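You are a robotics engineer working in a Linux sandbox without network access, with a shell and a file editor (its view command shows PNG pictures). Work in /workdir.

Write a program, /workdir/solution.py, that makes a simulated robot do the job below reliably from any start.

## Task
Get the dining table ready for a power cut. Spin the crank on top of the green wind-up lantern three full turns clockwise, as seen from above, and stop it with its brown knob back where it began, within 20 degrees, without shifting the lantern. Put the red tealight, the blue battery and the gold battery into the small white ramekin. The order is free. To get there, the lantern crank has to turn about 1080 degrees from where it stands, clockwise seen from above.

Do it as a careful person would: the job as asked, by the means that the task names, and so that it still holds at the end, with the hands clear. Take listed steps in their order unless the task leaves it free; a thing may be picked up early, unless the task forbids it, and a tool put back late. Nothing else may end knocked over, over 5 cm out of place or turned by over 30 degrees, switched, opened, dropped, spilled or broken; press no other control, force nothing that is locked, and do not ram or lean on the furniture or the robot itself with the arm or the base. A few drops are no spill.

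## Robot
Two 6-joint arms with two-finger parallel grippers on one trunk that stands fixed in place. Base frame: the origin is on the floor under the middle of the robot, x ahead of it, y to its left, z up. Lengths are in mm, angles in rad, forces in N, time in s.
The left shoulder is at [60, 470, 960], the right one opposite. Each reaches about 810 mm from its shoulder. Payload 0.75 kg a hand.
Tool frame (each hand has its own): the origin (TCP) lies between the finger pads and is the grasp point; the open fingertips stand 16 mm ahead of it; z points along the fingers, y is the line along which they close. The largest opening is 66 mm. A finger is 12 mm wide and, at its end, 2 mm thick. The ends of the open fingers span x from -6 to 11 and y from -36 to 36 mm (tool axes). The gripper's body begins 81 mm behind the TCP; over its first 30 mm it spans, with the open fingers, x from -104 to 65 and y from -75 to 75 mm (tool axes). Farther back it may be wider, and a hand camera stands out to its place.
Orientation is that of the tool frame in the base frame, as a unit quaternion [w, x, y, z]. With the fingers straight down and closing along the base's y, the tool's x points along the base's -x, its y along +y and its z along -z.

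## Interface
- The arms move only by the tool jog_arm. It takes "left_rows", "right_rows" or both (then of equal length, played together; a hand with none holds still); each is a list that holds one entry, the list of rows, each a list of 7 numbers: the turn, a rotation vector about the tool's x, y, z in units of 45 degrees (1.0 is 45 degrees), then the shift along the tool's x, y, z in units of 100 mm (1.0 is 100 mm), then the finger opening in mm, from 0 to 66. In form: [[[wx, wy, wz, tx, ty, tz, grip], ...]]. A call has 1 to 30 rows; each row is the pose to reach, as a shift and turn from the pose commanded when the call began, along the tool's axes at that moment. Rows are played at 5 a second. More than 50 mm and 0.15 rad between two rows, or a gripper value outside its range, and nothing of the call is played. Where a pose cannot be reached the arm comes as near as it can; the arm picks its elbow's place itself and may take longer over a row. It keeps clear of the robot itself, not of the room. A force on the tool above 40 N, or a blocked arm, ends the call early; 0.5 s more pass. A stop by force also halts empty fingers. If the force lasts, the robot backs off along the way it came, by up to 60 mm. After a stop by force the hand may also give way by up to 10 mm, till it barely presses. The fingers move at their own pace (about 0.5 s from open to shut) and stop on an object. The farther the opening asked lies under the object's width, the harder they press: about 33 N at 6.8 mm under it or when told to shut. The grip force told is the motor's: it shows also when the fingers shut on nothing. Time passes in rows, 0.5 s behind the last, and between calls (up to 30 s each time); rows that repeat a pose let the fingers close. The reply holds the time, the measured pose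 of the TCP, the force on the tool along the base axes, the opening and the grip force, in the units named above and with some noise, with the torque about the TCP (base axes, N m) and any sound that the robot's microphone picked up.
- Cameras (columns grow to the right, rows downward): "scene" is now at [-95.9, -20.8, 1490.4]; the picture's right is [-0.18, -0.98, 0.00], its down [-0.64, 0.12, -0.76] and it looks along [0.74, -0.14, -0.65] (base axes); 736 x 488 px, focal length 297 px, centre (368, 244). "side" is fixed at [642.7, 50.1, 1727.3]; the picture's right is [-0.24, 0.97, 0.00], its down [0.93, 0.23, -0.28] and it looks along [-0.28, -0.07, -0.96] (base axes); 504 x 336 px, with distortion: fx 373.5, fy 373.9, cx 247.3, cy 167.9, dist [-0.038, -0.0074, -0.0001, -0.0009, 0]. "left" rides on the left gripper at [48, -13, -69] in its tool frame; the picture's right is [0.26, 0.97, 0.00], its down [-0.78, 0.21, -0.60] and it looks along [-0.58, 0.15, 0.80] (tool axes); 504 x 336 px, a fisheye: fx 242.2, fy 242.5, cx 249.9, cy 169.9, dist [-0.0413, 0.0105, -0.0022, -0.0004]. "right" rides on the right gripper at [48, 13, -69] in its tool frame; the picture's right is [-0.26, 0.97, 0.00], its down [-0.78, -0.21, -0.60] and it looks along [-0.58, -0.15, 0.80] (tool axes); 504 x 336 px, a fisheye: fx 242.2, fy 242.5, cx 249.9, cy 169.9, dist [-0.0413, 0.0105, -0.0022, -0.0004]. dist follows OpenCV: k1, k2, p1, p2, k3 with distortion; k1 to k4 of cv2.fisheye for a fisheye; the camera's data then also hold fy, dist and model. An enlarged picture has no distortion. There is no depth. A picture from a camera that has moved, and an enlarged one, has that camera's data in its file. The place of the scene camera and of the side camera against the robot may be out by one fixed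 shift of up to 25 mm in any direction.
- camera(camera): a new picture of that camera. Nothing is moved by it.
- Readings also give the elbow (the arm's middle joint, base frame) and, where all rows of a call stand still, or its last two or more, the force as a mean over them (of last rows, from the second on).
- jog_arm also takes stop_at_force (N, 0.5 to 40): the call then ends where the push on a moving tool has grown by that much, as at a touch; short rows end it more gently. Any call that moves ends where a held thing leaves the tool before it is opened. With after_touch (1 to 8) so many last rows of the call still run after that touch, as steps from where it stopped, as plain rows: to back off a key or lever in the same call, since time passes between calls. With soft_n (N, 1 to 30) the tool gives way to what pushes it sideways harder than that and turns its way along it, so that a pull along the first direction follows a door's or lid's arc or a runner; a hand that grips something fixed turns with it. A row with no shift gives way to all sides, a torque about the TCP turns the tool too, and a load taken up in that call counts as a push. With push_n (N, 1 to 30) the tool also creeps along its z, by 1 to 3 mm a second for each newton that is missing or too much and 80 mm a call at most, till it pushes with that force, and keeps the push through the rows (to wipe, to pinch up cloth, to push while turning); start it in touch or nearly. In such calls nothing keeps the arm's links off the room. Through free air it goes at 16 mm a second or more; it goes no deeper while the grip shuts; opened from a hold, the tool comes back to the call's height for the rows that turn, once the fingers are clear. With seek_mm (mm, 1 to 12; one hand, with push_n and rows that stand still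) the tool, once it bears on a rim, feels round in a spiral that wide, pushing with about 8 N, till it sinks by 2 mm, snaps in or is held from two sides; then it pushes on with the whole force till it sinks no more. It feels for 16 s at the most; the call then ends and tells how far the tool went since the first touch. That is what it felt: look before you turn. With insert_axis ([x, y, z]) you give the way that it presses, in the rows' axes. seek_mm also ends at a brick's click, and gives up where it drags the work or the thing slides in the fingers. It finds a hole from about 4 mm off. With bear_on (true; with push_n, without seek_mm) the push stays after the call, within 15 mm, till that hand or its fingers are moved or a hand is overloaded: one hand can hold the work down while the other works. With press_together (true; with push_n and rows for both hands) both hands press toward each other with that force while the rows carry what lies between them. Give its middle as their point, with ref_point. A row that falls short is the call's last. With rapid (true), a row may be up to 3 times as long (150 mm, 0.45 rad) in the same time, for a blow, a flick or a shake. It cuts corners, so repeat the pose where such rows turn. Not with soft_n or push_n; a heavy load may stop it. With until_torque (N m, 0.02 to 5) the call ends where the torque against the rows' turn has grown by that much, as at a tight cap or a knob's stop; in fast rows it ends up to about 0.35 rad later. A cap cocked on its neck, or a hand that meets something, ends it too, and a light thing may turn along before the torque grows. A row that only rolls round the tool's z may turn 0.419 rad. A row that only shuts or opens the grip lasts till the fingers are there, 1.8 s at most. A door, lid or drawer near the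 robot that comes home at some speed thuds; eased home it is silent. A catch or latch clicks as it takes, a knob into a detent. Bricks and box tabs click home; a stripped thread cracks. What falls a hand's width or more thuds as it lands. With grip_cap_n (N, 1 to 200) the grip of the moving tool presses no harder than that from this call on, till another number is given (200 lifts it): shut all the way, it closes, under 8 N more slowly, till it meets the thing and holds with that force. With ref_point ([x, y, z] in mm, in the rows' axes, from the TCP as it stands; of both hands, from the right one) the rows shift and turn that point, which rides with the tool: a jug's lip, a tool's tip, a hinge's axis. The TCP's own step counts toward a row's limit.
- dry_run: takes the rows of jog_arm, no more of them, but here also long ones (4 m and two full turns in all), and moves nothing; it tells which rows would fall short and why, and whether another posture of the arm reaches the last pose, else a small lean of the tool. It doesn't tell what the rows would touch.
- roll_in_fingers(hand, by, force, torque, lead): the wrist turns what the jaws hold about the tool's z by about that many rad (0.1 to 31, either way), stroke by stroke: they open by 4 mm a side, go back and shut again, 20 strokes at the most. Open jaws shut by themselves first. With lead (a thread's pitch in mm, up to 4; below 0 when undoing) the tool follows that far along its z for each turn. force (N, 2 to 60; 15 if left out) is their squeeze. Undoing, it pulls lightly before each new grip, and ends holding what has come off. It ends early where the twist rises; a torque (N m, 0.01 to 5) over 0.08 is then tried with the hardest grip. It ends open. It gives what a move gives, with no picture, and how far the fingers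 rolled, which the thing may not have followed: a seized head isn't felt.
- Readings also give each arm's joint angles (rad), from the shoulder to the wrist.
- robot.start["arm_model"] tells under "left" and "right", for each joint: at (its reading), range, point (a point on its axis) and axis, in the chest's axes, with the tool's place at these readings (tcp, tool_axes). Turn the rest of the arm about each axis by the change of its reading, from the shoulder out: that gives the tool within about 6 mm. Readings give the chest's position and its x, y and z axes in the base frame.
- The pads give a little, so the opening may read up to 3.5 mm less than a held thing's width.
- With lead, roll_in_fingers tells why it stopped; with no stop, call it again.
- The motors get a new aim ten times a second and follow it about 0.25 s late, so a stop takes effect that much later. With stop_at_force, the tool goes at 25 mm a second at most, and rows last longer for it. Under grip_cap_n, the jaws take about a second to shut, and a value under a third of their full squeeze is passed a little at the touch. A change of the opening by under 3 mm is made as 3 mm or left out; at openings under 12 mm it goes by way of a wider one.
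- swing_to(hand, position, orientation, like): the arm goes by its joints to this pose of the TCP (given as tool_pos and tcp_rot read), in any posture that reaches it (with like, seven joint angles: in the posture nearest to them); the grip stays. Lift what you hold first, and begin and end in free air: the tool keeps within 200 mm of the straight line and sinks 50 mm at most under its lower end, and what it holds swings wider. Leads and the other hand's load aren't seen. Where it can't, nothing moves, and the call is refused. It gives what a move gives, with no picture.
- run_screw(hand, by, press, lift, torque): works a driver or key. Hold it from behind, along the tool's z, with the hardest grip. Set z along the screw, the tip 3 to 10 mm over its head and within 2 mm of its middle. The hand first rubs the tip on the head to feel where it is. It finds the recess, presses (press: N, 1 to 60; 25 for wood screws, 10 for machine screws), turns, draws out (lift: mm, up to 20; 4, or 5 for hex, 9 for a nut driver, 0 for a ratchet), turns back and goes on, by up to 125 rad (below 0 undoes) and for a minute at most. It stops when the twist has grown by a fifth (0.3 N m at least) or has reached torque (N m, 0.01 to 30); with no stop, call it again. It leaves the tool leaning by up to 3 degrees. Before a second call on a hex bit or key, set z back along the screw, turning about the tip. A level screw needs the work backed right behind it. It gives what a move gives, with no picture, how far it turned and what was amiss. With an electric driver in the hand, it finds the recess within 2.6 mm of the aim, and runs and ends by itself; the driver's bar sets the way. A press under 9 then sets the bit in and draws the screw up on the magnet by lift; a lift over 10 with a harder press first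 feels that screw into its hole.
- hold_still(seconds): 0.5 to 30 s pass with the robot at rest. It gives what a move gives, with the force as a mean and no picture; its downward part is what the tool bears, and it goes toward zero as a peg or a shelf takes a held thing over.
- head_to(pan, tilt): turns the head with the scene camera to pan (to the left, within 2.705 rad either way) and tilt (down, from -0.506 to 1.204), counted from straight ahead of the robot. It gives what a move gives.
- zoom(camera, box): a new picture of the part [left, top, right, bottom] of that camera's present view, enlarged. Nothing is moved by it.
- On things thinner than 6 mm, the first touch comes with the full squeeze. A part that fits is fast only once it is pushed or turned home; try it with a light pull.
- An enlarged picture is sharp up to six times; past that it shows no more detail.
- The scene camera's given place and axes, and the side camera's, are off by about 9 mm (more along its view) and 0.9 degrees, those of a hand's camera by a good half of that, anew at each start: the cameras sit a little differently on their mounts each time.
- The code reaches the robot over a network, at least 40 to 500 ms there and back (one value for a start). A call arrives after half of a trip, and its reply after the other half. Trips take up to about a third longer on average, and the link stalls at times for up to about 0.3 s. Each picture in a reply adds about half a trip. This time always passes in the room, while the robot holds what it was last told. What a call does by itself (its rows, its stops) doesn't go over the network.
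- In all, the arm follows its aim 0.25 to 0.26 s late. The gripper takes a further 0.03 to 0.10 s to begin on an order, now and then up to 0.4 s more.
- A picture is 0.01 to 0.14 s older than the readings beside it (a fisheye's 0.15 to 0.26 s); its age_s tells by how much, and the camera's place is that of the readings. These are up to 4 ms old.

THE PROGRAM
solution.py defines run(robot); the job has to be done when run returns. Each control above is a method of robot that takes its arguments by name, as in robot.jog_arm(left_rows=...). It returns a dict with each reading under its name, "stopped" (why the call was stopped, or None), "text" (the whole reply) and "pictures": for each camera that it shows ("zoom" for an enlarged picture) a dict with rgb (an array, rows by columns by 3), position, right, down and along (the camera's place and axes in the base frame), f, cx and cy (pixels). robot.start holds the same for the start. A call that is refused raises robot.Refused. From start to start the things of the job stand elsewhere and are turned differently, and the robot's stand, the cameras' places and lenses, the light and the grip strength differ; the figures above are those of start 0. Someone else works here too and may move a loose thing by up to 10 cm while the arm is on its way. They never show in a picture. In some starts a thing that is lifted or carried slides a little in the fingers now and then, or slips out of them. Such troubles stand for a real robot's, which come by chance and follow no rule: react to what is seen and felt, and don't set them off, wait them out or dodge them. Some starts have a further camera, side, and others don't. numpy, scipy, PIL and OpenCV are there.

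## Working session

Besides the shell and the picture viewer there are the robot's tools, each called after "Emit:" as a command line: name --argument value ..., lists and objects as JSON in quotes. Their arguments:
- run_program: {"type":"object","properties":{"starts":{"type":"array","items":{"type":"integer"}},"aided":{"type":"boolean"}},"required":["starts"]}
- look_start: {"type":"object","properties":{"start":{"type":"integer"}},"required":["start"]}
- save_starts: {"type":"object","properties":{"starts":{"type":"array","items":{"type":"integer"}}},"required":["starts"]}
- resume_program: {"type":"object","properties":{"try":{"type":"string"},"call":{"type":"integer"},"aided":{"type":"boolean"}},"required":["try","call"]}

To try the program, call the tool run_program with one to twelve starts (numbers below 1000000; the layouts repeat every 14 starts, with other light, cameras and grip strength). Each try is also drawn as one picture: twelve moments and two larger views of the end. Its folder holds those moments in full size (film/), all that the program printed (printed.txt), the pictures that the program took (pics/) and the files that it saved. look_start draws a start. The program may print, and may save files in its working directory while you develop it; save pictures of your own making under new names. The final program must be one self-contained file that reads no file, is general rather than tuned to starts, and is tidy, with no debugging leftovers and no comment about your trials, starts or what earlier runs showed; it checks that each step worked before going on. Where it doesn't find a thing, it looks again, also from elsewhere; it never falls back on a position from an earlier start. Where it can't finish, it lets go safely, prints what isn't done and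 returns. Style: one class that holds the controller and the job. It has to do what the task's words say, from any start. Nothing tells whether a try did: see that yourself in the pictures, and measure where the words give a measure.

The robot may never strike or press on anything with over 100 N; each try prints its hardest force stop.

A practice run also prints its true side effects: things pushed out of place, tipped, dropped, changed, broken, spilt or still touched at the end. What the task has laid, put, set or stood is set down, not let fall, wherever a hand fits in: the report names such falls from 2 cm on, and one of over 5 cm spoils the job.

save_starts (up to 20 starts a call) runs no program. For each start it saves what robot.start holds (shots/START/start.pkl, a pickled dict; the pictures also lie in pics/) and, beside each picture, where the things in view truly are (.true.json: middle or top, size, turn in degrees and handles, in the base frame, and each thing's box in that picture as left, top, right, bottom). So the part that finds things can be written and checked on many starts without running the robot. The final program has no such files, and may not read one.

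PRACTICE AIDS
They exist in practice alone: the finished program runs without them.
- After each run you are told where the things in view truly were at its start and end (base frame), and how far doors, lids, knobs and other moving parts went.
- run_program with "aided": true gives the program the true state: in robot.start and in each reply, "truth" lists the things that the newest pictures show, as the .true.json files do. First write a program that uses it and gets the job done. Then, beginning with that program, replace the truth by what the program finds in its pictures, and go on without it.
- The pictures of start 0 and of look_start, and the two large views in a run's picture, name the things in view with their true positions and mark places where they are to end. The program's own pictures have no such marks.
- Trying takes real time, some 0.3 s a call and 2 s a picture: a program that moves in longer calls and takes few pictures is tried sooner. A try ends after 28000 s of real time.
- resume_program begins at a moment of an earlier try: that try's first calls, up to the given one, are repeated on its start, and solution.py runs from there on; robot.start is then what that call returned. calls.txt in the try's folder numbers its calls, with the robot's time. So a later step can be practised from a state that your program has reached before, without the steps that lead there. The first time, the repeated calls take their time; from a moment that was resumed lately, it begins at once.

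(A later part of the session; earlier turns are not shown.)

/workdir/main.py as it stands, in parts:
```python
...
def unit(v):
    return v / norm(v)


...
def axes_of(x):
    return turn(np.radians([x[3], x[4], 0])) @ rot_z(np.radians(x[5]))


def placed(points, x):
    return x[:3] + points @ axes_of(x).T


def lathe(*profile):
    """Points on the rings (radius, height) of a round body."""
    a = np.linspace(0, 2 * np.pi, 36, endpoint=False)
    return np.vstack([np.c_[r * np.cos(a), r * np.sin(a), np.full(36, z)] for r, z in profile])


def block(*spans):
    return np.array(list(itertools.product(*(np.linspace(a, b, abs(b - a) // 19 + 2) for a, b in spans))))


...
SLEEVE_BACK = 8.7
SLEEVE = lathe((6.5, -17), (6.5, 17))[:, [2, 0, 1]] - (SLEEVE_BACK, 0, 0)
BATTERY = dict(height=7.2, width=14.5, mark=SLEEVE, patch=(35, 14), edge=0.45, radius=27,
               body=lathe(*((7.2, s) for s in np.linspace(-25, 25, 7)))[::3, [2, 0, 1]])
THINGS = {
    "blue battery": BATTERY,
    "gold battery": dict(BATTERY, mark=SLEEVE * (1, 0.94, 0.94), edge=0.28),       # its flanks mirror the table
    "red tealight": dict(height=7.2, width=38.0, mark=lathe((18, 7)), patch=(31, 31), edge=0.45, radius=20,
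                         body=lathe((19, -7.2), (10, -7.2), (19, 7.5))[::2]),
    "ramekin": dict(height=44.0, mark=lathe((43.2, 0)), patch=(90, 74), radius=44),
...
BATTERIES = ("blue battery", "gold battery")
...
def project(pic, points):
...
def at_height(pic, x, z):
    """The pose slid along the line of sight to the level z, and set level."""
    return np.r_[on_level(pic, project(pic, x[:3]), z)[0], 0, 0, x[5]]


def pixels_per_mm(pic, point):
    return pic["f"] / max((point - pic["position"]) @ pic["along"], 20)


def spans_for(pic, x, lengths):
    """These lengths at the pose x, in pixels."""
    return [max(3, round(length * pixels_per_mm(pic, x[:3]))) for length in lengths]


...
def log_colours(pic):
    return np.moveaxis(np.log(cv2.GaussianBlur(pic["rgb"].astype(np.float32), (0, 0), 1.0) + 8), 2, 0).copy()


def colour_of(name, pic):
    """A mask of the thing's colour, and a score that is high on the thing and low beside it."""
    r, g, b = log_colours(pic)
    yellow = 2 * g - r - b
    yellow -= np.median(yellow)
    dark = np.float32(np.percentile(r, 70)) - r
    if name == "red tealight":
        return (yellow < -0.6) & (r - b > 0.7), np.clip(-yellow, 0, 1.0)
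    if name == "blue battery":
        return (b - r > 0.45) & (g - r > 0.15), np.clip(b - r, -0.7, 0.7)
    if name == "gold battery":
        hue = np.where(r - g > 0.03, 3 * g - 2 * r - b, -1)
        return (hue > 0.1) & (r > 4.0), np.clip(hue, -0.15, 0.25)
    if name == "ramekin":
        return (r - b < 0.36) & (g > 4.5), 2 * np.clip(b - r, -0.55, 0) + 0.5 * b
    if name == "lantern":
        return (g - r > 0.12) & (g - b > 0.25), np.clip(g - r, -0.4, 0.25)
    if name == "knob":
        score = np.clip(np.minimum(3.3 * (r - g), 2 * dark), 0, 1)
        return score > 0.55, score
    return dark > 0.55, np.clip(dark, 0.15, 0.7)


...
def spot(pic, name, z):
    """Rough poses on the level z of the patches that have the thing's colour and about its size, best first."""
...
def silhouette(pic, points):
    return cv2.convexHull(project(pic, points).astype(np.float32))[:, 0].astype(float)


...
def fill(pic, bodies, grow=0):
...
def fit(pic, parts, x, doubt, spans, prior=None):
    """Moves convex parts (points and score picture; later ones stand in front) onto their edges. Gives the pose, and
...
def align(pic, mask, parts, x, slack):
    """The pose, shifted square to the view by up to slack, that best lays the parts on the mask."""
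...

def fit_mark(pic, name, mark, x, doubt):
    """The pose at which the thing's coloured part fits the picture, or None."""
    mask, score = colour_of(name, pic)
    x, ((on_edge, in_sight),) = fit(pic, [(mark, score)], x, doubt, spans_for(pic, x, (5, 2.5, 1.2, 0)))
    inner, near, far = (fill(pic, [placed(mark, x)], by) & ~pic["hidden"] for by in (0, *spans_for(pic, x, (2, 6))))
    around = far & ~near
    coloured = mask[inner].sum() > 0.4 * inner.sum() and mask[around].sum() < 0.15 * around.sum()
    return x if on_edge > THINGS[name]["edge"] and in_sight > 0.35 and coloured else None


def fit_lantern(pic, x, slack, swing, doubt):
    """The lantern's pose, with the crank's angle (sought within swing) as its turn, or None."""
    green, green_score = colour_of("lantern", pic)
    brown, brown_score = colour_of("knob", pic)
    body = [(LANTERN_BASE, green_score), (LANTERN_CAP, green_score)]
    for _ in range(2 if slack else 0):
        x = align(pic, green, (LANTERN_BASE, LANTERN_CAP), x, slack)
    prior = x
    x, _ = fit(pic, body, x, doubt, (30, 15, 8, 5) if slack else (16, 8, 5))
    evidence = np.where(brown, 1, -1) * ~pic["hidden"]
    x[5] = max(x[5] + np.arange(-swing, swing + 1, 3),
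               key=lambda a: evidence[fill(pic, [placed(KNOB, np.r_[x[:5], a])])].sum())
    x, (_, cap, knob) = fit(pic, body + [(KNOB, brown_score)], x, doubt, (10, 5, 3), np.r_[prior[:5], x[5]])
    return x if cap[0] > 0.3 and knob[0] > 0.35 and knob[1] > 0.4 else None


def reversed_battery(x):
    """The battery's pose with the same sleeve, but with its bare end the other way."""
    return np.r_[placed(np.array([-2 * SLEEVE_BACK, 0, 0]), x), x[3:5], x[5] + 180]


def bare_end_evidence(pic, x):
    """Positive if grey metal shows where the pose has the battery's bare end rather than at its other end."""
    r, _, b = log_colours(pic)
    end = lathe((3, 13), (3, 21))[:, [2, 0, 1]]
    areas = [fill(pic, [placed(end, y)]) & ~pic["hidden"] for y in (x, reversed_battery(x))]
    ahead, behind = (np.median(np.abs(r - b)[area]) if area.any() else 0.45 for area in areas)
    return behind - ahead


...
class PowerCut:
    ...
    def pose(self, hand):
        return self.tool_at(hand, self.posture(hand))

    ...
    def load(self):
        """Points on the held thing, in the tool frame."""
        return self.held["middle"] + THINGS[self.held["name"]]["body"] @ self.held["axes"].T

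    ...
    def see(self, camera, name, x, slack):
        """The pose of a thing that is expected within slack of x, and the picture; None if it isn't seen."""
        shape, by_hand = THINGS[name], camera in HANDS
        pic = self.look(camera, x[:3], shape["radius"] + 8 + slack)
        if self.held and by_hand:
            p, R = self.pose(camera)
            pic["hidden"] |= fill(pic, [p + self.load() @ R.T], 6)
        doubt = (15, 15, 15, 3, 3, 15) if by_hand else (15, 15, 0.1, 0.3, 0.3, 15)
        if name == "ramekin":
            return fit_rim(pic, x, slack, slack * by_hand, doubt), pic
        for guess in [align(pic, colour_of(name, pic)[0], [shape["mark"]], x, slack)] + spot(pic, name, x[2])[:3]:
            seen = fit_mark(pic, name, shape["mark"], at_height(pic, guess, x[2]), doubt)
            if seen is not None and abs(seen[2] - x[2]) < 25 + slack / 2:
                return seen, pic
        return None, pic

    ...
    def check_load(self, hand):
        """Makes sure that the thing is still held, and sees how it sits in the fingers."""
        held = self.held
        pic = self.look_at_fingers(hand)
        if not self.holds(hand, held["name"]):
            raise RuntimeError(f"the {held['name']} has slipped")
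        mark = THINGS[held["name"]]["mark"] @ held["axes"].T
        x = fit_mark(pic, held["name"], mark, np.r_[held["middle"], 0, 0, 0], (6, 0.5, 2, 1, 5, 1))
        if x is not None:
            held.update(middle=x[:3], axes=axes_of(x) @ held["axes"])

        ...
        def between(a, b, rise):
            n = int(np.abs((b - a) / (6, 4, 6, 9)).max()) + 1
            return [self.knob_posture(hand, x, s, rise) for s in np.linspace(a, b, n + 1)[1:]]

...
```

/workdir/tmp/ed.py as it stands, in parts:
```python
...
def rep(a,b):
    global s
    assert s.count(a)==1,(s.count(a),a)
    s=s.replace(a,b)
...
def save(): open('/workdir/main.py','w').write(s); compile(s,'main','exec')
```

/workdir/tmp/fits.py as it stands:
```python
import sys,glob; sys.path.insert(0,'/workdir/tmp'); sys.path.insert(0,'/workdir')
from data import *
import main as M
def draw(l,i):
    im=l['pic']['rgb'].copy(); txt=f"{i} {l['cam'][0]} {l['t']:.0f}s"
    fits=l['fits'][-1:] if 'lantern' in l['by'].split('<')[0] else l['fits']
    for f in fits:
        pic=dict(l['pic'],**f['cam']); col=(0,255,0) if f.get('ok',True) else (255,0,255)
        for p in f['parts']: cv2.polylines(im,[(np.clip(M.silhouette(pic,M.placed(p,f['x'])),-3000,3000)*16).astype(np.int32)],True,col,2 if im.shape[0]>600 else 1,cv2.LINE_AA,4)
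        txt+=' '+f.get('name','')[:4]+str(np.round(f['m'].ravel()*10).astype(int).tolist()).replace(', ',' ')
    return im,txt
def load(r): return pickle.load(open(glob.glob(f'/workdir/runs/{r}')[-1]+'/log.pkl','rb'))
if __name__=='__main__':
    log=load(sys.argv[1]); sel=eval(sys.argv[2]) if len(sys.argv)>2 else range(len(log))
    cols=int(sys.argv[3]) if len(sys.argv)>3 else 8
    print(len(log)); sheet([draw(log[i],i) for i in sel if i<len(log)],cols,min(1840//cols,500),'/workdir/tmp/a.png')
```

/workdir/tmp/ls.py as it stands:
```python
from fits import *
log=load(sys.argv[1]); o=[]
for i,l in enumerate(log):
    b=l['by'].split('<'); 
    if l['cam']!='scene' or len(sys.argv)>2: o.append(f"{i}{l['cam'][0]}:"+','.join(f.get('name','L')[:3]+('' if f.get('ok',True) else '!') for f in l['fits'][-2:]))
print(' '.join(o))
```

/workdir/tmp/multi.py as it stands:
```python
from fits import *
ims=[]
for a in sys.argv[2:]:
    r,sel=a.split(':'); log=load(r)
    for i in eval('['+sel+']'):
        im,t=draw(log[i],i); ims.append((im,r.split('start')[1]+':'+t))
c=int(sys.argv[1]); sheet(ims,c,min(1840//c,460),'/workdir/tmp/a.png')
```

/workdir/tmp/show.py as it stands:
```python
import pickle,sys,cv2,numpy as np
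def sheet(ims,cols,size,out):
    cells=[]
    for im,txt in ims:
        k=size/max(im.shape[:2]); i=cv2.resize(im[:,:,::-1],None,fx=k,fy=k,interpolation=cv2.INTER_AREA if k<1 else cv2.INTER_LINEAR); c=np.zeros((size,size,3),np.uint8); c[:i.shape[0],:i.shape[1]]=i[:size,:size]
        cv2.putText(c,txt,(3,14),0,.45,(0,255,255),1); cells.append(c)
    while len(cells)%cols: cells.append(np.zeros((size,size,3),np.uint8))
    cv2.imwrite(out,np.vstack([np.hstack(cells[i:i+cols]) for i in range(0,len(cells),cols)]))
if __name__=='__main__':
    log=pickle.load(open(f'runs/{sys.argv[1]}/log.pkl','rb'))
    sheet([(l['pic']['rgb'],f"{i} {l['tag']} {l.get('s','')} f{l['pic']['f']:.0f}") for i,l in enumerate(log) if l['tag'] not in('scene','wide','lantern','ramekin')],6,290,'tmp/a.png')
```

```bash
cd /workdir/tmp && python3 ls.py 030_start3; cat ../runs/030_start3/printed.txt | head -40; cat data.py; ls ../runs | tr '\n' ' '; nproc; df -h /workdir | tail -1
```

```text
6l: 7l: 8l:L,L 9l:L 10r: 11r: 12r:L,L 13r:L 24l:gol 25l:gol! 31l:gol 32l:gol!,gol! 38l:gol 39l:gol!,gol! 45l:gol 46l:gol!,gol! 52l:gol 53l:gol!,gol! 59l:gol 60l:gol!,gol! 66l:gol! 72l:gol 73l:gol!,gol! 79r:blu 80r:blu 86r:blu 87r:blu 88r:L 89r:blu 90r:L 91r:blu 96l:red 97l:red 101r:L 102r:blu 103r:red! 104r: 105l: 106l: 107l: 108r: 109r: 110r: 114r:L 115r:blu 116r:red! 117r: 118l: 119l: 120l: 121r: 122r: 123r: 127r:L 128r:blu 129r:red! 130r: 131l: 132l: 133l: 134r: 135r: 136r: 140r:L 141r:blu 142r:red! 143r: 144l: 145l: 146l: 147r: 148r: 149r: 153r:L 154r:blu 155r:red! 156r: 157l: 158l: 159l: 160l: 161r: 162r: 166r:L 167r:blu 168r:red! 169r: 170r: 171l: 172l: 173l: 174r: 175r: 179r:L 180r:blu 181r:red! 182r: 183r: 184l: 185l: 186l: 187r: 188r: 190r:L,L 191r:L,L 192r:L,L 193r:L,L 194r:L,L 195r:L,L 196r:L,L 197r:L,L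 198r:L,L 199r:L,L 206l:gol 207l:gol!,gol! 214l:gol 215l:gol!,gol! 222l:gol 223l:gol!,gol! 230l:gol 231l:gol!,gol! 238l:gol 239l:gol!,gol! 246l:gol 247l:gol!,gol! 254l:gol 255l:gol!,gol! 262l:gol 263l:gol!,gol!
table [762,764,761]
Trouble: the gold battery isn't where it was
Trouble: the gold battery isn't where it was
Trouble: the gold battery isn't where it was
Trouble: the gold battery isn't where it was
Trouble: the gold battery isn't where it was
Trouble: the gold battery isn't where it was
Trouble: the gold battery isn't where it was
Trouble: the gold battery isn't where it was
blue r n2 [0,0] td0 F[-20,-12,6] Trouble: the right arm stopped: stopped in row 7 (right hand): the held thing left the tool; the commanded pose is now the measured one
w0 rel [77,-154,53] [0,0] blue r n2 [0,0] td0 F[12,8,14] w12 rel [8,-4,2] [0,-7] in [10,-3,0,70]
red  l n2 [-10,0] td-2 F[-8,7,6] Trouble: the left arm stopped: stopped in row 10 (left hand): the held thing left the tool; the commanded pose is now the measured one
w0 rel [37,29,121] [-22,-2] in [10,-4,0,69]
Trouble: the red tealight isn't seen
in [10,-4,0,69]
Trouble: the red tealight isn't seen
in [10,-4,0,69]
Trouble: the red tealight isn't seen
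in [9,-4,0,69]
Trouble: the red tealight isn't seen
in [9,-4,0,69]
Trouble: the red tealight isn't seen
in [10,-4,0,69]
Trouble: the red tealight isn't seen
in [8,-4,0,69]
Trouble: the red tealight isn't seen
0 105 287 464 643 824 1004 (1074)
Trouble: the gold battery isn't where it was
Trouble: the gold battery isn't where it was
Trouble: the gold battery isn't where it was
Trouble: the gold battery isn't where it was
Trouble: the gold battery isn't where it was
Trouble: the gold battery isn't where it was
Trouble: the gold battery isn't where it was
Trouble: the gold battery isn't where it was
Not done: the gold battery isn't in the ramekin; the red tealight isn't in the ramekin
import pickle,glob,sys,numpy as np,cv2
sys.path.insert(0,'/workdir/tmp'); sys.path.insert(0,'/workdir')
from show import sheet
from scipy.spatial.transform import Rotation as Rot
np.set_printoptions(precision=1,suppress=True,linewidth=170)
def logs(pattern='runs/01[23]_start*'):
    runs=sorted(glob.glob('/workdir/'+pattern),key=lambda s:int(s.split('start')[1]))
    return {int(r.split('start')[1]):pickle.load(open(r+'/log.pkl','rb')) for r in runs}
def tool(l):
    h=l['hand']; w,x,y,z=l['now'][h+'_tcp_rot']; return np.array(l['now'][h+'_tool_pos']),Rot.from_quat([x,y,z,w]).as_matrix()
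_M={}
def mount(s,h):
    if (s,h) not in _M:
        st=pickle.load(open(f'/workdir/shots/{s}/start.pkl','rb')); w,x,y,z=st[h+'_tcp_rot']; R=Rot.from_quat([x,y,z,w]).as_matrix()
        _M[s,h]=R.T@(st['pictures'][h]['position']-np.array(st[h+'_tool_pos']))
    return _M[s,h]
def gn(F,x,scale,n=6,h=.03):
    for _ in range(n):
        r=F(x); J=np.array([(F(x+e)-r)/h for e in np.eye(len(x))*h]).T; w=1/np.sqrt(1+(r/scale)**2)
        x=x-np.linalg.lstsq(J*w[:,None],r*w,rcond=None)[0]
    return x,F(x)
002_start0 003_start2 004_start2 005_start18 005_start2 005_start4 005_start5 006_start21 006_start3 007_start21 007_start3 008_start0 008_start4 009_start0 009_start4 010_start1 010_start10 010_start11 010_start12 010_start13 010_start2 010_start3 010_start5 010_start6 010_start7 010_start8 010_start9 011_start0 012_start1 013_start10 013_start11 013_start12 013_start13 013_start2 013_start3 013_start5 013_start6 013_start7 013_start8 013_start9 014_start0 014_start1 015_start0 015_start1 016_start0 017_start0 017_start4 018_start0 018_start4 019_start0 019_start4 020_start0 020_start1 020_start4 021_start1 022_start0 022_start1 022_start4 023_start1 024_start1 025_start2 026_start0 026_start1 026_start10 026_start11 026_start12 026_start3 026_start4 026_start5 026_start6 026_start7 026_start8 026_start9 027_start12 027_start9 028_start12 028_start26 029_start0 029_start10 029_start11 029_start12 029_start13 029_start3 029_start5 029_start9 030_start0 030_start1 030_start2 030_start3 030_start4 030_start6 030_start7 030_start8 2
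/dev/vda        252G  6.6G   75G   9% /
```

```bash
cd /workdir/tmp && python3 multi.py 4 030_start3:24,25,31,32,66,72,73,207
```

```text
(no output)
```

View /workdir/tmp/a.png

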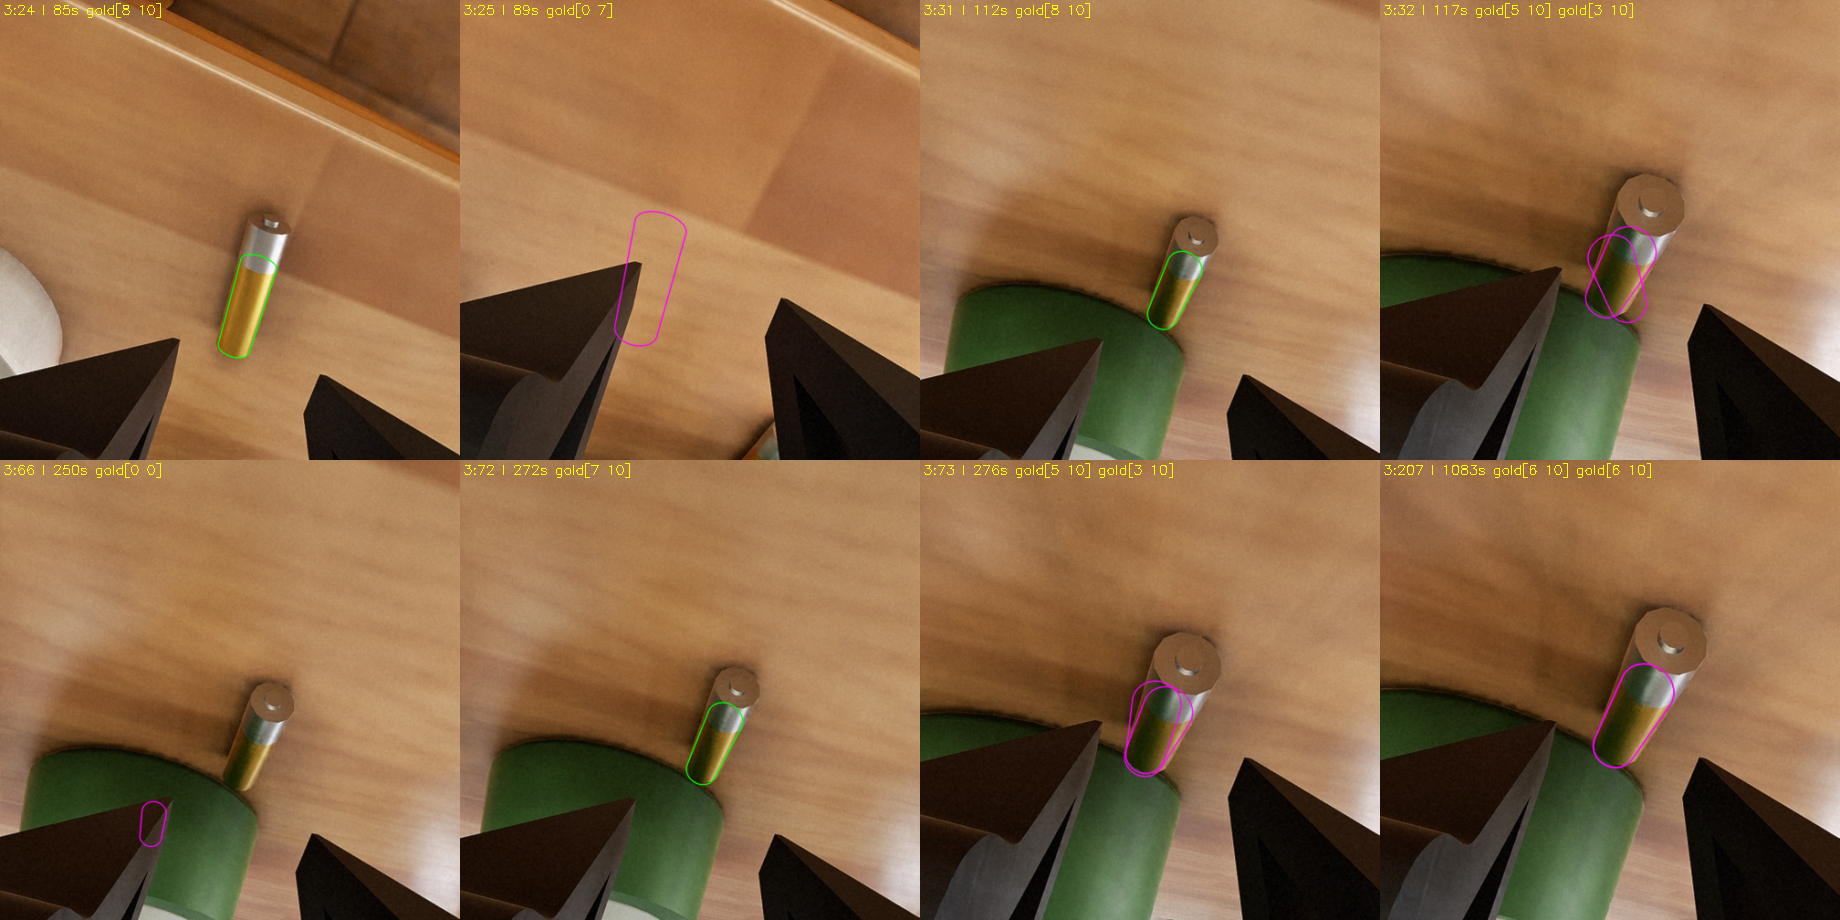

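```bash
cd /workdir && ls runs/030_start3; sed -n 255,275p runs/030_start3/calls.txt | cut -c1-200; cat tmp/ed.py; cat tmp/show.py
```

```text
calls.txt
film
film.png
log.pkl
pics
printed.txt
solution.py
255 400.5 s hold_still
256 400.9 s zoom
257 402.6 s jog_arm
258 403.6 s jog_arm
259 405.1 s jog_arm
260 406.4 s jog_arm
261 407.8 s jog_arm
262 408.9 s jog_arm
263 410.7 s jog_arm
264 413.0 s jog_arm
265 417.5 s jog_arm
266 418.9 s hold_still
267 420.0 s swing_to
268 421.6 s hold_still
269 422.7 s swing_to
270 424.2 s jog_arm
271 429.1 s jog_arm
272 429.5 s zoom
273 430.2 s zoom
274 430.9 s zoom
275 432.4 s jog_arm
s=open('/workdir/main.py').read()
def rep(a,b):
    global s
    assert s.count(a)==1,(s.count(a),a)
    s=s.replace(a,b)
def between(a,b,new):
    global s
    i=s.index(a); j=s.index(b,i)
    s=s[:i]+new+s[j:]
def save(): open('/workdir/main.py','w').write(s); compile(s,'main','exec')
import pickle,sys,cv2,numpy as np
def sheet(ims,cols,size,out):
    cells=[]
    for im,txt in ims:
        k=size/max(im.shape[:2]); i=cv2.resize(im[:,:,::-1],None,fx=k,fy=k,interpolation=cv2.INTER_AREA if k<1 else cv2.INTER_LINEAR); c=np.zeros((size,size,3),np.uint8); c[:i.shape[0],:i.shape[1]]=i[:size,:size]
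        cv2.putText(c,txt,(3,14),0,.45,(0,255,255),1); cells.append(c)
    while len(cells)%cols: cells.append(np.zeros((size,size,3),np.uint8))
    cv2.imwrite(out,np.vstack([np.hstack(cells[i:i+cols]) for i in range(0,len(cells),cols)]))
if __name__=='__main__':
    log=pickle.load(open(f'runs/{sys.argv[1]}/log.pkl','rb'))
    sheet([(l['pic']['rgb'],f"{i} {l['tag']} {l.get('s','')} f{l['pic']['f']:.0f}") for i,l in enumerate(log) if l['tag'] not in('scene','wide','lantern','ramekin')],6,290,'tmp/a.png')
```

```bash
cd /workdir/tmp && cp ../main.py main_v2.py && cat > edit6.py <<'EOF'
from ed import *
rep('''SLEEVE = lathe((6.5, -17), (6.5, 17))[:, [2, 0, 1]] - (SLEEVE_BACK, 0, 0)
''','''SLEEVE = lathe((6.5, -17), (6.5, 17))[:, [2, 0, 1]] - (SLEEVE_BACK, 0, 0)
BARE_END = lathe((6.5, 17 - SLEEVE_BACK), (6.5, 24))[:, [2, 0, 1]]
''')
rep('''        hue = np.where(r - g > 0.03, 3 * g - 2 * r - b, -1)
        return (hue > 0.1) & (r > 4.0), np.clip(hue, -0.15, 0.25)
''','''        mirrors_green = r - b > 0.8
        hue = np.where((r - g > 0.03) | mirrors_green, 3 * g - 2 * r - b, -1)
        return (hue > 0.1) & (r > 4.0 - 0.5 * mirrors_green), np.clip(hue, -0.15, 0.25)
''')
between('def fit_mark(','def fit_lantern(','''def fit_mark(pic, name, x, doubt, axes=np.eye(3)):
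    """The pose at which the thing's coloured part fits the picture, or None. axes: how the thing lies in that pose."""
    mask, score = colour_of(name, pic)
    parts = [(THINGS[name]["mark"] @ axes.T, score)]
    if name in BATTERIES and unit(pic["position"] - x[:3]) @ axes_of(x) @ axes[:, 0] > 0.2:
        parts.append((BARE_END @ axes.T, -score))
    x, ((on_edge, in_sight), *_) = fit(pic, parts, x, doubt, spans_for(pic, x, (5, 2.5, 1.2, 0)))
    mark, *cover = (placed(points, x) for points, _ in parts)
    shown = ~(pic["hidden"] | fill(pic, cover))
    inner, near, far = (fill(pic, [mark], by) & shown for by in (0, *spans_for(pic, x, (2, 6))))
    around = far & ~near
    coloured = mask[inner].sum() > 0.4 * inner.sum() and mask[around].sum() < 0.15 * around.sum()
    return x if on_edge > THINGS[name]["edge"] and in_sight > 0.3 and coloured else None


''')
rep('''            seen = fit_mark(pic, name, shape["mark"], at_height(pic, guess, x[2]), doubt)
''','''            guess = at_height(pic, guess, x[2])
            if name in BATTERIES and bare_end_evidence(pic, guess) < 0:
                guess = reversed_battery(guess)
            seen = fit_mark(pic, name, guess, doubt)
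''')
rep('''        mark = THINGS[held["name"]]["mark"] @ held["axes"].T
        x = fit_mark(pic, held["name"], mark, np.r_[held["middle"], 0, 0, 0], (6, 0.5, 2, 1, 5, 1))
''','''        x = fit_mark(pic, held["name"], np.r_[held["middle"], 0, 0, 0], (6, 0.5, 2, 1, 5, 1), held["axes"])
''')
save()
EOF
python3 edit6.py && cat > t16.py <<'EOF'
from fits import *
import main_v2 as O
from multiprocessing import Pool
cv2.setNumThreads(1)
def see(M,pic,name,x,slack,hand):
    shape=M.THINGS[name]; doubt=(15,15,15,3,3,15) if hand else (15,15,.1,.3,.3,15); got=[]
    f0=M.fit
    def f(*a,**k):
        y,m=f0(*a,**k); got.append((y,m,len(a[1]))); return y,m
    M.fit=f
    try:
        for g in [M.align(pic,M.colour_of(name,pic)[0],[shape['mark']],x,slack)]+M.spot(pic,name,x[2])[:3]:
            g=M.at_height(pic,g,x[2])
            if M is O: s=M.fit_mark(pic,name,shape['mark'],g,doubt)
            else:
                if M.bare_end_evidence(pic,g)<0: g=M.reversed_battery(g)
                s=M.fit_mark(pic,name,g,doubt)
            if s is not None: return True,got[-1]
        return False,got[0]
    finally: M.fit=f0
def getpic(l,f):
    pic=dict(l['pic'],**f['cam']); pic['hidden']=np.unpackbits(f['hidden'])[:pic['rgb'][...,0].size].reshape(pic['rgb'].shape[:2])>0; return pic
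def job(r):
    log=pickle.load(open(r+'/log.pkl','rb')); out=[]
    for i,l in enumerate(log):
        fs=[f for f in l['fits'] if f.get('name') in M.BATTERIES]
        if not fs or 'check_load' in l['by'] or (r.endswith('030_start3') and 82<i<207): continue
        f=fs[-1] if fs[-1]['ok'] else fs[0]; name=f['name']; pic=getpic(l,f); hand=l['cam']!='scene'
        by=[b for b in ('close_in','inspect','survey','search') if b in l['by']]
        out.append(dict(id=r.split('/')[-1]+f':{i}',name=name,cam=l['cam'],by=(by+['?'])[0],z0=f['x0'][2],old=see(O,pic,name,f['x0'],12,hand),new=see(M,pic,name,f['x0'],12,hand)))
    return out
if __name__=='__main__':
    with Pool(2) as p: R=sum(p.map(job,sorted(glob.glob('/workdir/runs/'+sys.argv[1])),1),[])
    pickle.dump(R,open('t16.pkl','wb'))
    for k in sorted({(o['name'],o['by']) for o in R}):
        S=[o for o in R if (o['name'],o['by'])==k]
        print(k,len(S),'old',sum(o['old'][0] for o in S),'new',sum(o['new'][0] for o in S),'lost',[o['id'] for o in S if o['old'][0] and not o['new'][0]])
        for w in('old','new'):
            for n in (1,2):
                A=np.array([(*o[w][1][1][0],o[w][1][0][2]-o['z0']) for o in S if o[w][0] and o['new'][1][2]==n])
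                if len(A): print('   ',w,n,len(A),*[np.round(np.percentile(A[:,j],[0,10,50,90,100]),2).tolist() for j in range(3)])
EOF
time python3 t16.py '0[23][690]_start*' 2>&1 | tail -40
```

```text
multiprocessing.pool.RemoteTraceback: 
"""
Traceback (most recent call last):
  File "/workdir/tmp/t16.py", line 24, in job
    log=pickle.load(open(r+'/log.pkl','rb')); out=[]
                    ~~~~^^^^^^^^^^^^^^^^^^^
FileNotFoundError: [Errno 2] No such file or directory: '/workdir/runs/020_start1/log.pkl'
"""

The above exception was the direct cause of the following exception:

Traceback (most recent call last):
  File "/workdir/tmp/t16.py", line 33, in <module>
    with Pool(2) as p: R=sum(p.map(job,sorted(glob.glob('/workdir/runs/'+sys.argv[1])),1),[])
                             ~~~~~^^^^^^^^^^^^^^^^^^^^^^^^^^^^^^^^^^^^^^^^^^^^^^^^^^^^^^^
FileNotFoundError: [Errno 2] No such file or directory: '/workdir/runs/020_start1/log.pkl'
real	1m6.400s
user	1m59.440s
sys	0m9.797s
```

```bash
cd /workdir/tmp && sed -i "s#sorted(glob.glob('/workdir/runs/'+sys.argv\[1\]))#sorted(r for r in glob.glob('/workdir/runs/0*') if r.split('/')[-1][:3] in sys.argv[1].split(','))#" t16.py && time python3 t16.py 026,029,030 2>&1 | tail -40
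```

```text
('blue battery', 'close_in') 73 old 68 new 68 lost []
    old 1 31 [0.86, 0.88, 0.96, 1.0, 1.0] [1.0, 1.0, 1.0, 1.0, 1.0] [-5.38, -3.16, -1.47, 1.68, 3.69]
    old 2 37 [0.76, 0.8, 0.86, 0.93, 0.95] [0.54, 1.0, 1.0, 1.0, 1.0] [-11.86, -7.51, -2.21, 0.02, 3.13]
    new 1 31 [0.86, 0.88, 0.96, 1.0, 1.0] [1.0, 1.0, 1.0, 1.0, 1.0] [-5.38, -3.16, -1.47, 1.68, 3.69]
    new 2 37 [0.48, 0.95, 1.0, 1.0, 1.0] [0.42, 0.72, 0.77, 0.82, 0.82] [-13.4, -8.2, -1.38, 0.24, 3.13]
('blue battery', 'inspect') 55 old 41 new 42 lost []
    old 1 32 [0.6, 0.67, 0.88, 1.0, 1.0] [1.0, 1.0, 1.0, 1.0, 1.0] [-13.49, -4.48, 2.1, 5.18, 15.56]
    old 2 9 [0.56, 0.71, 0.88, 0.96, 1.0] [1.0, 1.0, 1.0, 1.0, 1.0] [-16.17, -5.0, 2.11, 4.79, 5.96]
    new 1 32 [0.6, 0.67, 0.88, 1.0, 1.0] [1.0, 1.0, 1.0, 1.0, 1.0] [-13.58, -4.5, 1.91, 5.16, 15.56]
    new 2 10 [0.56, 0.64, 1.0, 1.0, 1.0] [0.77, 0.78, 0.81, 0.82, 0.82] [-0.69, 0.52, 2.98, 4.26, 4.5]
('blue battery', 'search') 8 old 0 new 0 lost []
('blue battery', 'survey') 156 old 150 new 151 lost []
    old 1 80 [0.48, 0.8, 0.85, 0.87, 0.88] [1.0, 1.0, 1.0, 1.0, 1.0] [-0.0, -0.0, -0.0, 0.0, 0.01]
    old 2 70 [0.6, 0.7, 0.82, 0.85, 0.87] [1.0, 1.0, 1.0, 1.0, 1.0] [-0.0, -0.0, -0.0, 0.0, 0.0]
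    new 1 80 [0.48, 0.78, 0.85, 0.87, 0.88] [1.0, 1.0, 1.0, 1.0, 1.0] [-0.0, -0.0, 0.0, 0.0, 0.01]
    new 2 71 [0.49, 0.81, 1.0, 1.0, 1.0] [0.71, 0.72, 0.75, 0.81, 0.83] [-0.0, -0.0, -0.0, 0.0, 0.0]
('gold battery', 'close_in') 215 old 189 new 203 lost []
    old 1 17 [0.83, 0.88, 0.98, 1.0, 1.0] [0.66, 1.0, 1.0, 1.0, 1.0] [-5.62, -2.85, 0.71, 4.08, 5.66]
    old 2 172 [0.48, 0.65, 0.76, 0.85, 0.95] [1.0, 1.0, 1.0, 1.0, 1.0] [-24.75, -12.88, -4.9, 1.35, 15.22]
    new 1 22 [0.51, 0.59, 0.92, 1.0, 1.0] [0.66, 1.0, 1.0, 1.0, 1.0] [-5.62, -2.99, -0.31, 3.35, 5.66]
    new 2 181 [0.32, 0.66, 0.98, 1.0, 1.0] [0.51, 0.6, 0.68, 0.77, 0.83] [-18.91, -11.08, -5.51, 0.62, 18.05]
('gold battery', 'inspect') 58 old 39 new 39 lost []
    old 1 31 [0.35, 0.55, 0.86, 1.0, 1.0] [1.0, 1.0, 1.0, 1.0, 1.0] [-2.32, -0.94, 3.47, 6.75, 7.28]
    old 2 8 [0.81, 0.82, 0.83, 0.87, 0.88] [1.0, 1.0, 1.0, 1.0, 1.0] [-0.66, -0.15, 1.12, 4.28, 6.16]
    new 1 31 [0.35, 0.54, 0.86, 1.0, 1.0] [1.0, 1.0, 1.0, 1.0, 1.0] [-1.93, -0.12, 3.89, 6.69, 7.04]
    new 2 8 [1.0, 1.0, 1.0, 1.0, 1.0] [0.77, 0.77, 0.8, 0.82, 0.82] [-0.63, -0.05, 3.13, 6.27, 6.79]
('gold battery', 'search') 16 old 1 new 1 lost []
    old 1 1 [0.91, 0.91, 0.91, 0.91, 0.91] [1.0, 1.0, 1.0, 1.0, 1.0] [10.06, 10.06, 10.06, 10.06, 10.06]
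    new 1 1 [0.91, 0.91, 0.91, 0.91, 0.91] [1.0, 1.0, 1.0, 1.0, 1.0] [10.06, 10.06, 10.06, 10.06, 10.06]
('gold battery', 'survey') 264 old 197 new 197 lost []
    old 1 64 [0.36, 0.4, 0.56, 0.88, 0.89] [1.0, 1.0, 1.0, 1.0, 1.0] [-0.0, -0.0, 0.0, 0.0, 0.0]
    old 2 133 [0.37, 0.56, 0.74, 0.82, 0.88] [1.0, 1.0, 1.0, 1.0, 1.0] [-0.0, -0.0, -0.0, 0.0, 0.0]
    new 1 64 [0.36, 0.4, 0.56, 0.88, 0.89] [1.0, 1.0, 1.0, 1.0, 1.0] [-0.0, -0.0, 0.0, 0.0, 0.0]
    new 2 133 [0.32, 0.7, 0.86, 0.99, 1.0] [0.73, 0.74, 0.79, 0.82, 0.84] [-0.0, -0.0, 0.0, 0.0, 0.01]
real	1m3.225s
user	1m53.147s
sys	0m10.046s
```

```bash
cd /workdir/tmp && cat > t17.py <<'EOF'
from t16 import *
R=pickle.load(open('t16.pkl','rb'))
for o in R: o.update(ok=o['new'][0],e=o['new'][1][1][0,0],n=o['new'][1][2],dz=o['new'][1][0][2]-o['z0'])
sel=[o for o in R if eval(sys.argv[1],{},o)]
print(len(sel))
if len(sel)>32: sel=[sel[i] for i in np.linspace(0,len(sel)-1,32).astype(int)]
ims=[];L={}
for o in sel:
    r,i=o['id'].split(':')
    if r not in L: L={r:load(r)}
    l=L[r][int(i)]; fs=[f for f in l['fits'] if f.get('name') in M.LOOSE]; f=fs[-1] if fs[-1]['ok'] else fs[0]; name=f['name']; pic=getpic(l,f)
    mask,score=M.colour_of(name,pic); y=o['new'][1][0]; s=M.pixels_per_mm(pic,y[:3])
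    im=pic['rgb'].copy(); cs,_=cv2.findContours(mask.astype(np.uint8),cv2.RETR_LIST,cv2.CHAIN_APPROX_NONE); cv2.drawContours(im,cs,-1,(255,0,255),1)
    for p in (M.THINGS[name]['mark'],M.BARE_END): cv2.polylines(im,[(np.clip(M.silhouette(pic,M.placed(p,y)),-3e3,3e3)*16).astype(np.int32)],True,(0,255,0),1,cv2.LINE_AA,4)
    c=np.clip(M.project(pic,y[:3])[0],0,im.shape[0]).astype(int); h=int(40*s); im=np.pad(im,((h,h),(h,h),(0,0)))[c[1]:c[1]+2*h,c[0]:c[0]+2*h]
    ims.append((im,r.replace('_start','s')+f":{i} {'Y' if o['ok'] else 'N'} e{o['e']:.2f} z{o['dz']:.0f}"))
sheet(ims,8,230,'a.png')
EOF
python3 t17.py "by=='close_in' and (e<.7 or not ok)"
```

```text
49
```

View /workdir/tmp/a.png

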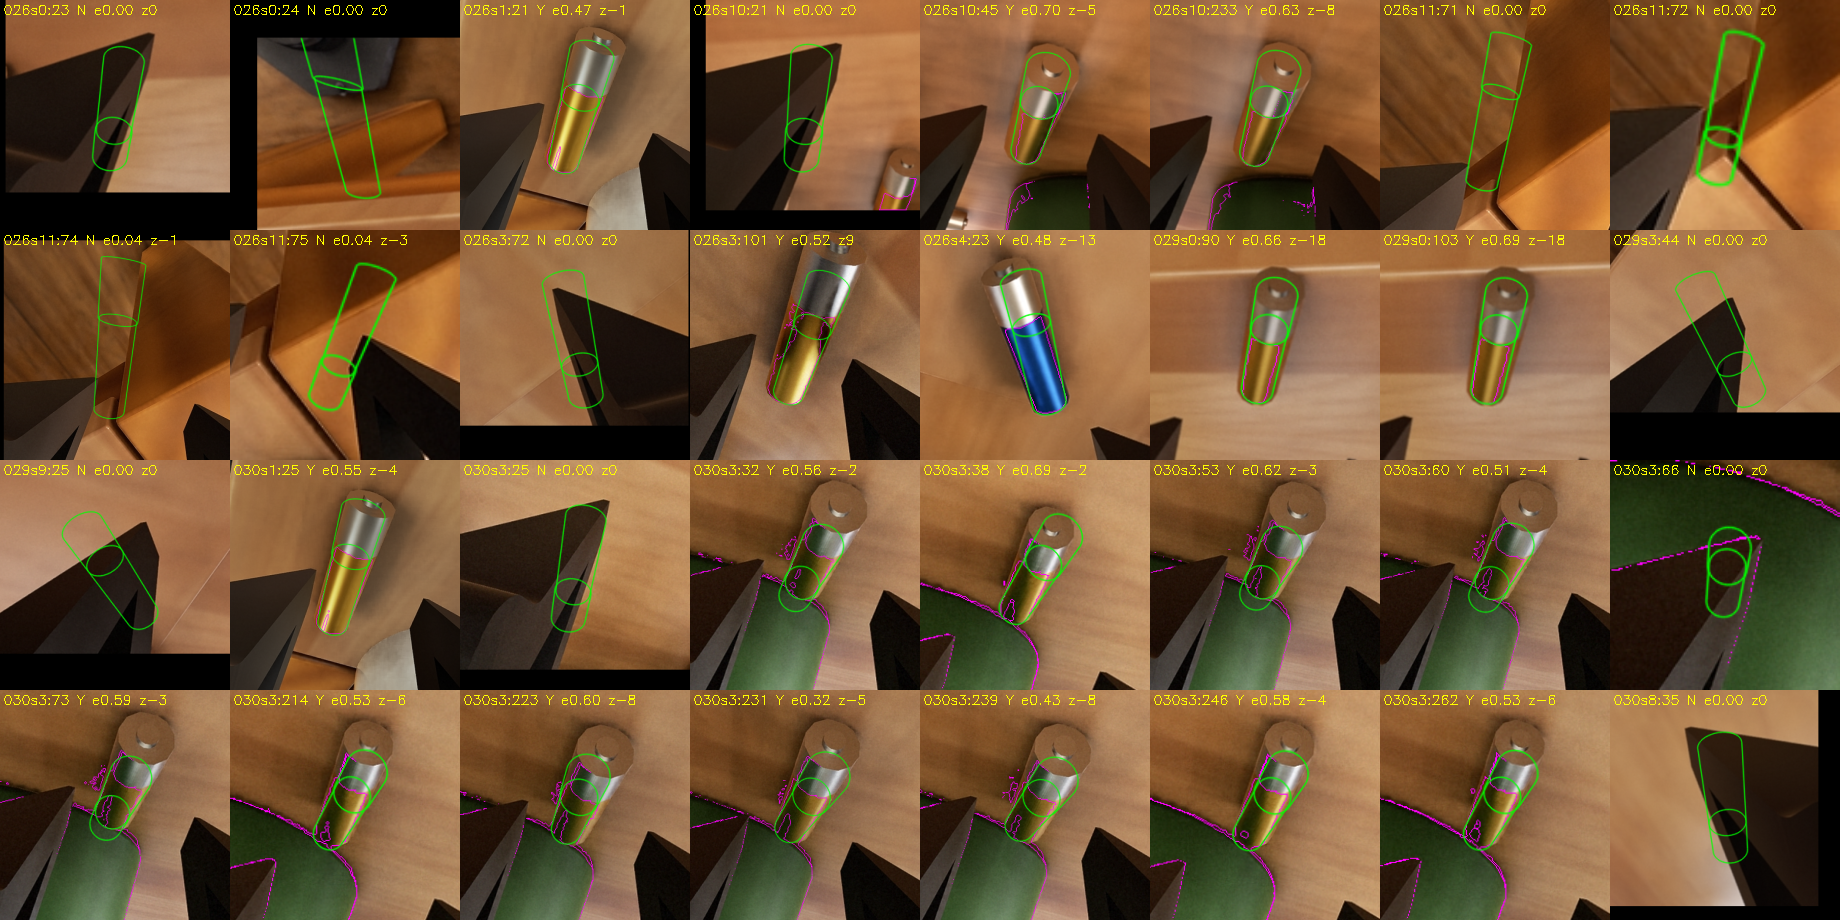

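```bash
cd /workdir/tmp && cat > edit7.py <<'EOF'
from ed import *
between('''        mirrors_green = r - b > 0.8''','''    if name == "ramekin":
        return (r - b''','''        deep = r - b > 0.8                                          # even where the gold mirrors the lantern
        green = cv2.dilate(((g - r > 0.12) & (r - b < 0.5)).astype(np.uint8), np.ones((7, 7))) > 0
        hue = np.where(((r - g > 0.03) | deep) & ~green, 3 * g - 2 * r - b, -1)
        return (hue > 0.1) & (r > 4.0 - 0.5 * deep), np.clip(hue, -0.15, 0.25)
''')
rep("parts.append((BARE_END @ axes.T, -score))","parts.append((BARE_END @ axes.T, -np.maximum(score, 0)))")
rep('''    r, _, b = log_colours(pic)
    end = lathe((3, 13), (3, 21))[:, [2, 0, 1]]
    areas = [fill(pic, [placed(end, y)]) & ~pic["hidden"] for y in (x, reversed_battery(x))]
    ahead, behind = (np.median(np.abs(r - b)[area]) if area.any() else 0.45 for area in areas)
''','''    chroma = np.ptp(log_colours(pic), axis=0)
    back = block((12, 20), (-3, 3), (0, 6))
    areas = [fill(pic, [placed(back, y)]) & ~pic["hidden"] for y in (x, reversed_battery(x))]
    ahead, behind = (np.median(chroma[area]) if area.any() else 0.45 for area in areas)
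''')
save()
EOF
python3 edit7.py && sed -i "s/by=(by+\['?'\])\[0\],z0/by=(by+['?'])[0],x0=f['x0'],z0/" t16.py && time python3 t16.py 026,029,030 2>&1 | grep -v 'old [12] ' ; python3 t17.py "by=='close_in' and e<.75 and ok"
```

```text
('blue battery', 'close_in') 73 old 68 new 68 lost []
    new 1 33 [0.76, 0.87, 0.95, 1.0, 1.0] [0.54, 1.0, 1.0, 1.0, 1.0] [-5.38, -3.08, -1.47, 1.6, 3.69]
    new 2 35 [0.96, 1.0, 1.0, 1.0, 1.0] [0.71, 0.73, 0.77, 0.82, 0.82] [-9.44, -7.0, -1.29, 0.42, 3.04]
('blue battery', 'inspect') 55 old 41 new 42 lost []
    new 1 34 [0.58, 0.66, 0.88, 1.0, 1.0] [1.0, 1.0, 1.0, 1.0, 1.0] [-16.24, -5.15, 1.91, 5.13, 15.62]
    new 2 8 [0.54, 0.75, 1.0, 1.0, 1.0] [0.76, 0.79, 0.81, 0.82, 0.82] [0.09, 0.71, 3.72, 6.66, 11.69]
('blue battery', 'search') 8 old 0 new 0 lost []
('blue battery', 'survey') 156 old 150 new 151 lost []
    new 1 79 [0.48, 0.81, 0.85, 0.87, 0.88] [1.0, 1.0, 1.0, 1.0, 1.0] [-0.0, -0.0, 0.0, 0.0, 0.01]
    new 2 72 [0.47, 0.94, 1.0, 1.0, 1.0] [0.71, 0.72, 0.75, 0.81, 0.83] [-0.0, -0.0, -0.0, 0.0, 0.0]
('gold battery', 'close_in') 215 old 189 new 204 lost []
    new 1 31 [0.34, 0.46, 0.87, 1.0, 1.0] [0.66, 1.0, 1.0, 1.0, 1.0] [-20.46, -3.89, -0.33, 3.35, 11.22]
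    new 2 173 [0.6, 0.81, 0.98, 1.0, 1.0] [0.54, 0.62, 0.68, 0.77, 0.83] [-19.01, -11.07, -5.06, 1.17, 18.01]
('gold battery', 'inspect') 58 old 39 new 39 lost []
    new 1 33 [0.35, 0.68, 0.86, 0.99, 1.0] [1.0, 1.0, 1.0, 1.0, 1.0] [-2.99, -1.32, 3.89, 6.6, 7.04]
    new 2 6 [0.61, 0.81, 1.0, 1.0, 1.0] [0.79, 0.79, 0.8, 0.82, 0.82] [0.01, 0.84, 3.1, 5.94, 6.82]
    new 1 1 [0.91, 0.91, 0.91, 0.91, 0.91] [1.0, 1.0, 1.0, 1.0, 1.0] [10.06, 10.06, 10.06, 10.06, 10.06]
('gold battery', 'survey') 264 old 197 new 197 lost []
    new 1 64 [0.36, 0.4, 0.56, 0.88, 0.89] [1.0, 1.0, 1.0, 1.0, 1.0] [-0.0, -0.0, 0.0, 0.0, 0.0]
    new 2 133 [0.36, 0.69, 0.85, 1.0, 1.0] [0.73, 0.74, 0.78, 0.82, 0.83] [-0.0, -0.0, 0.0, 0.0, 0.01]
23
real	0m54.271s
user	1m37.959s
sys	0m7.943s
```

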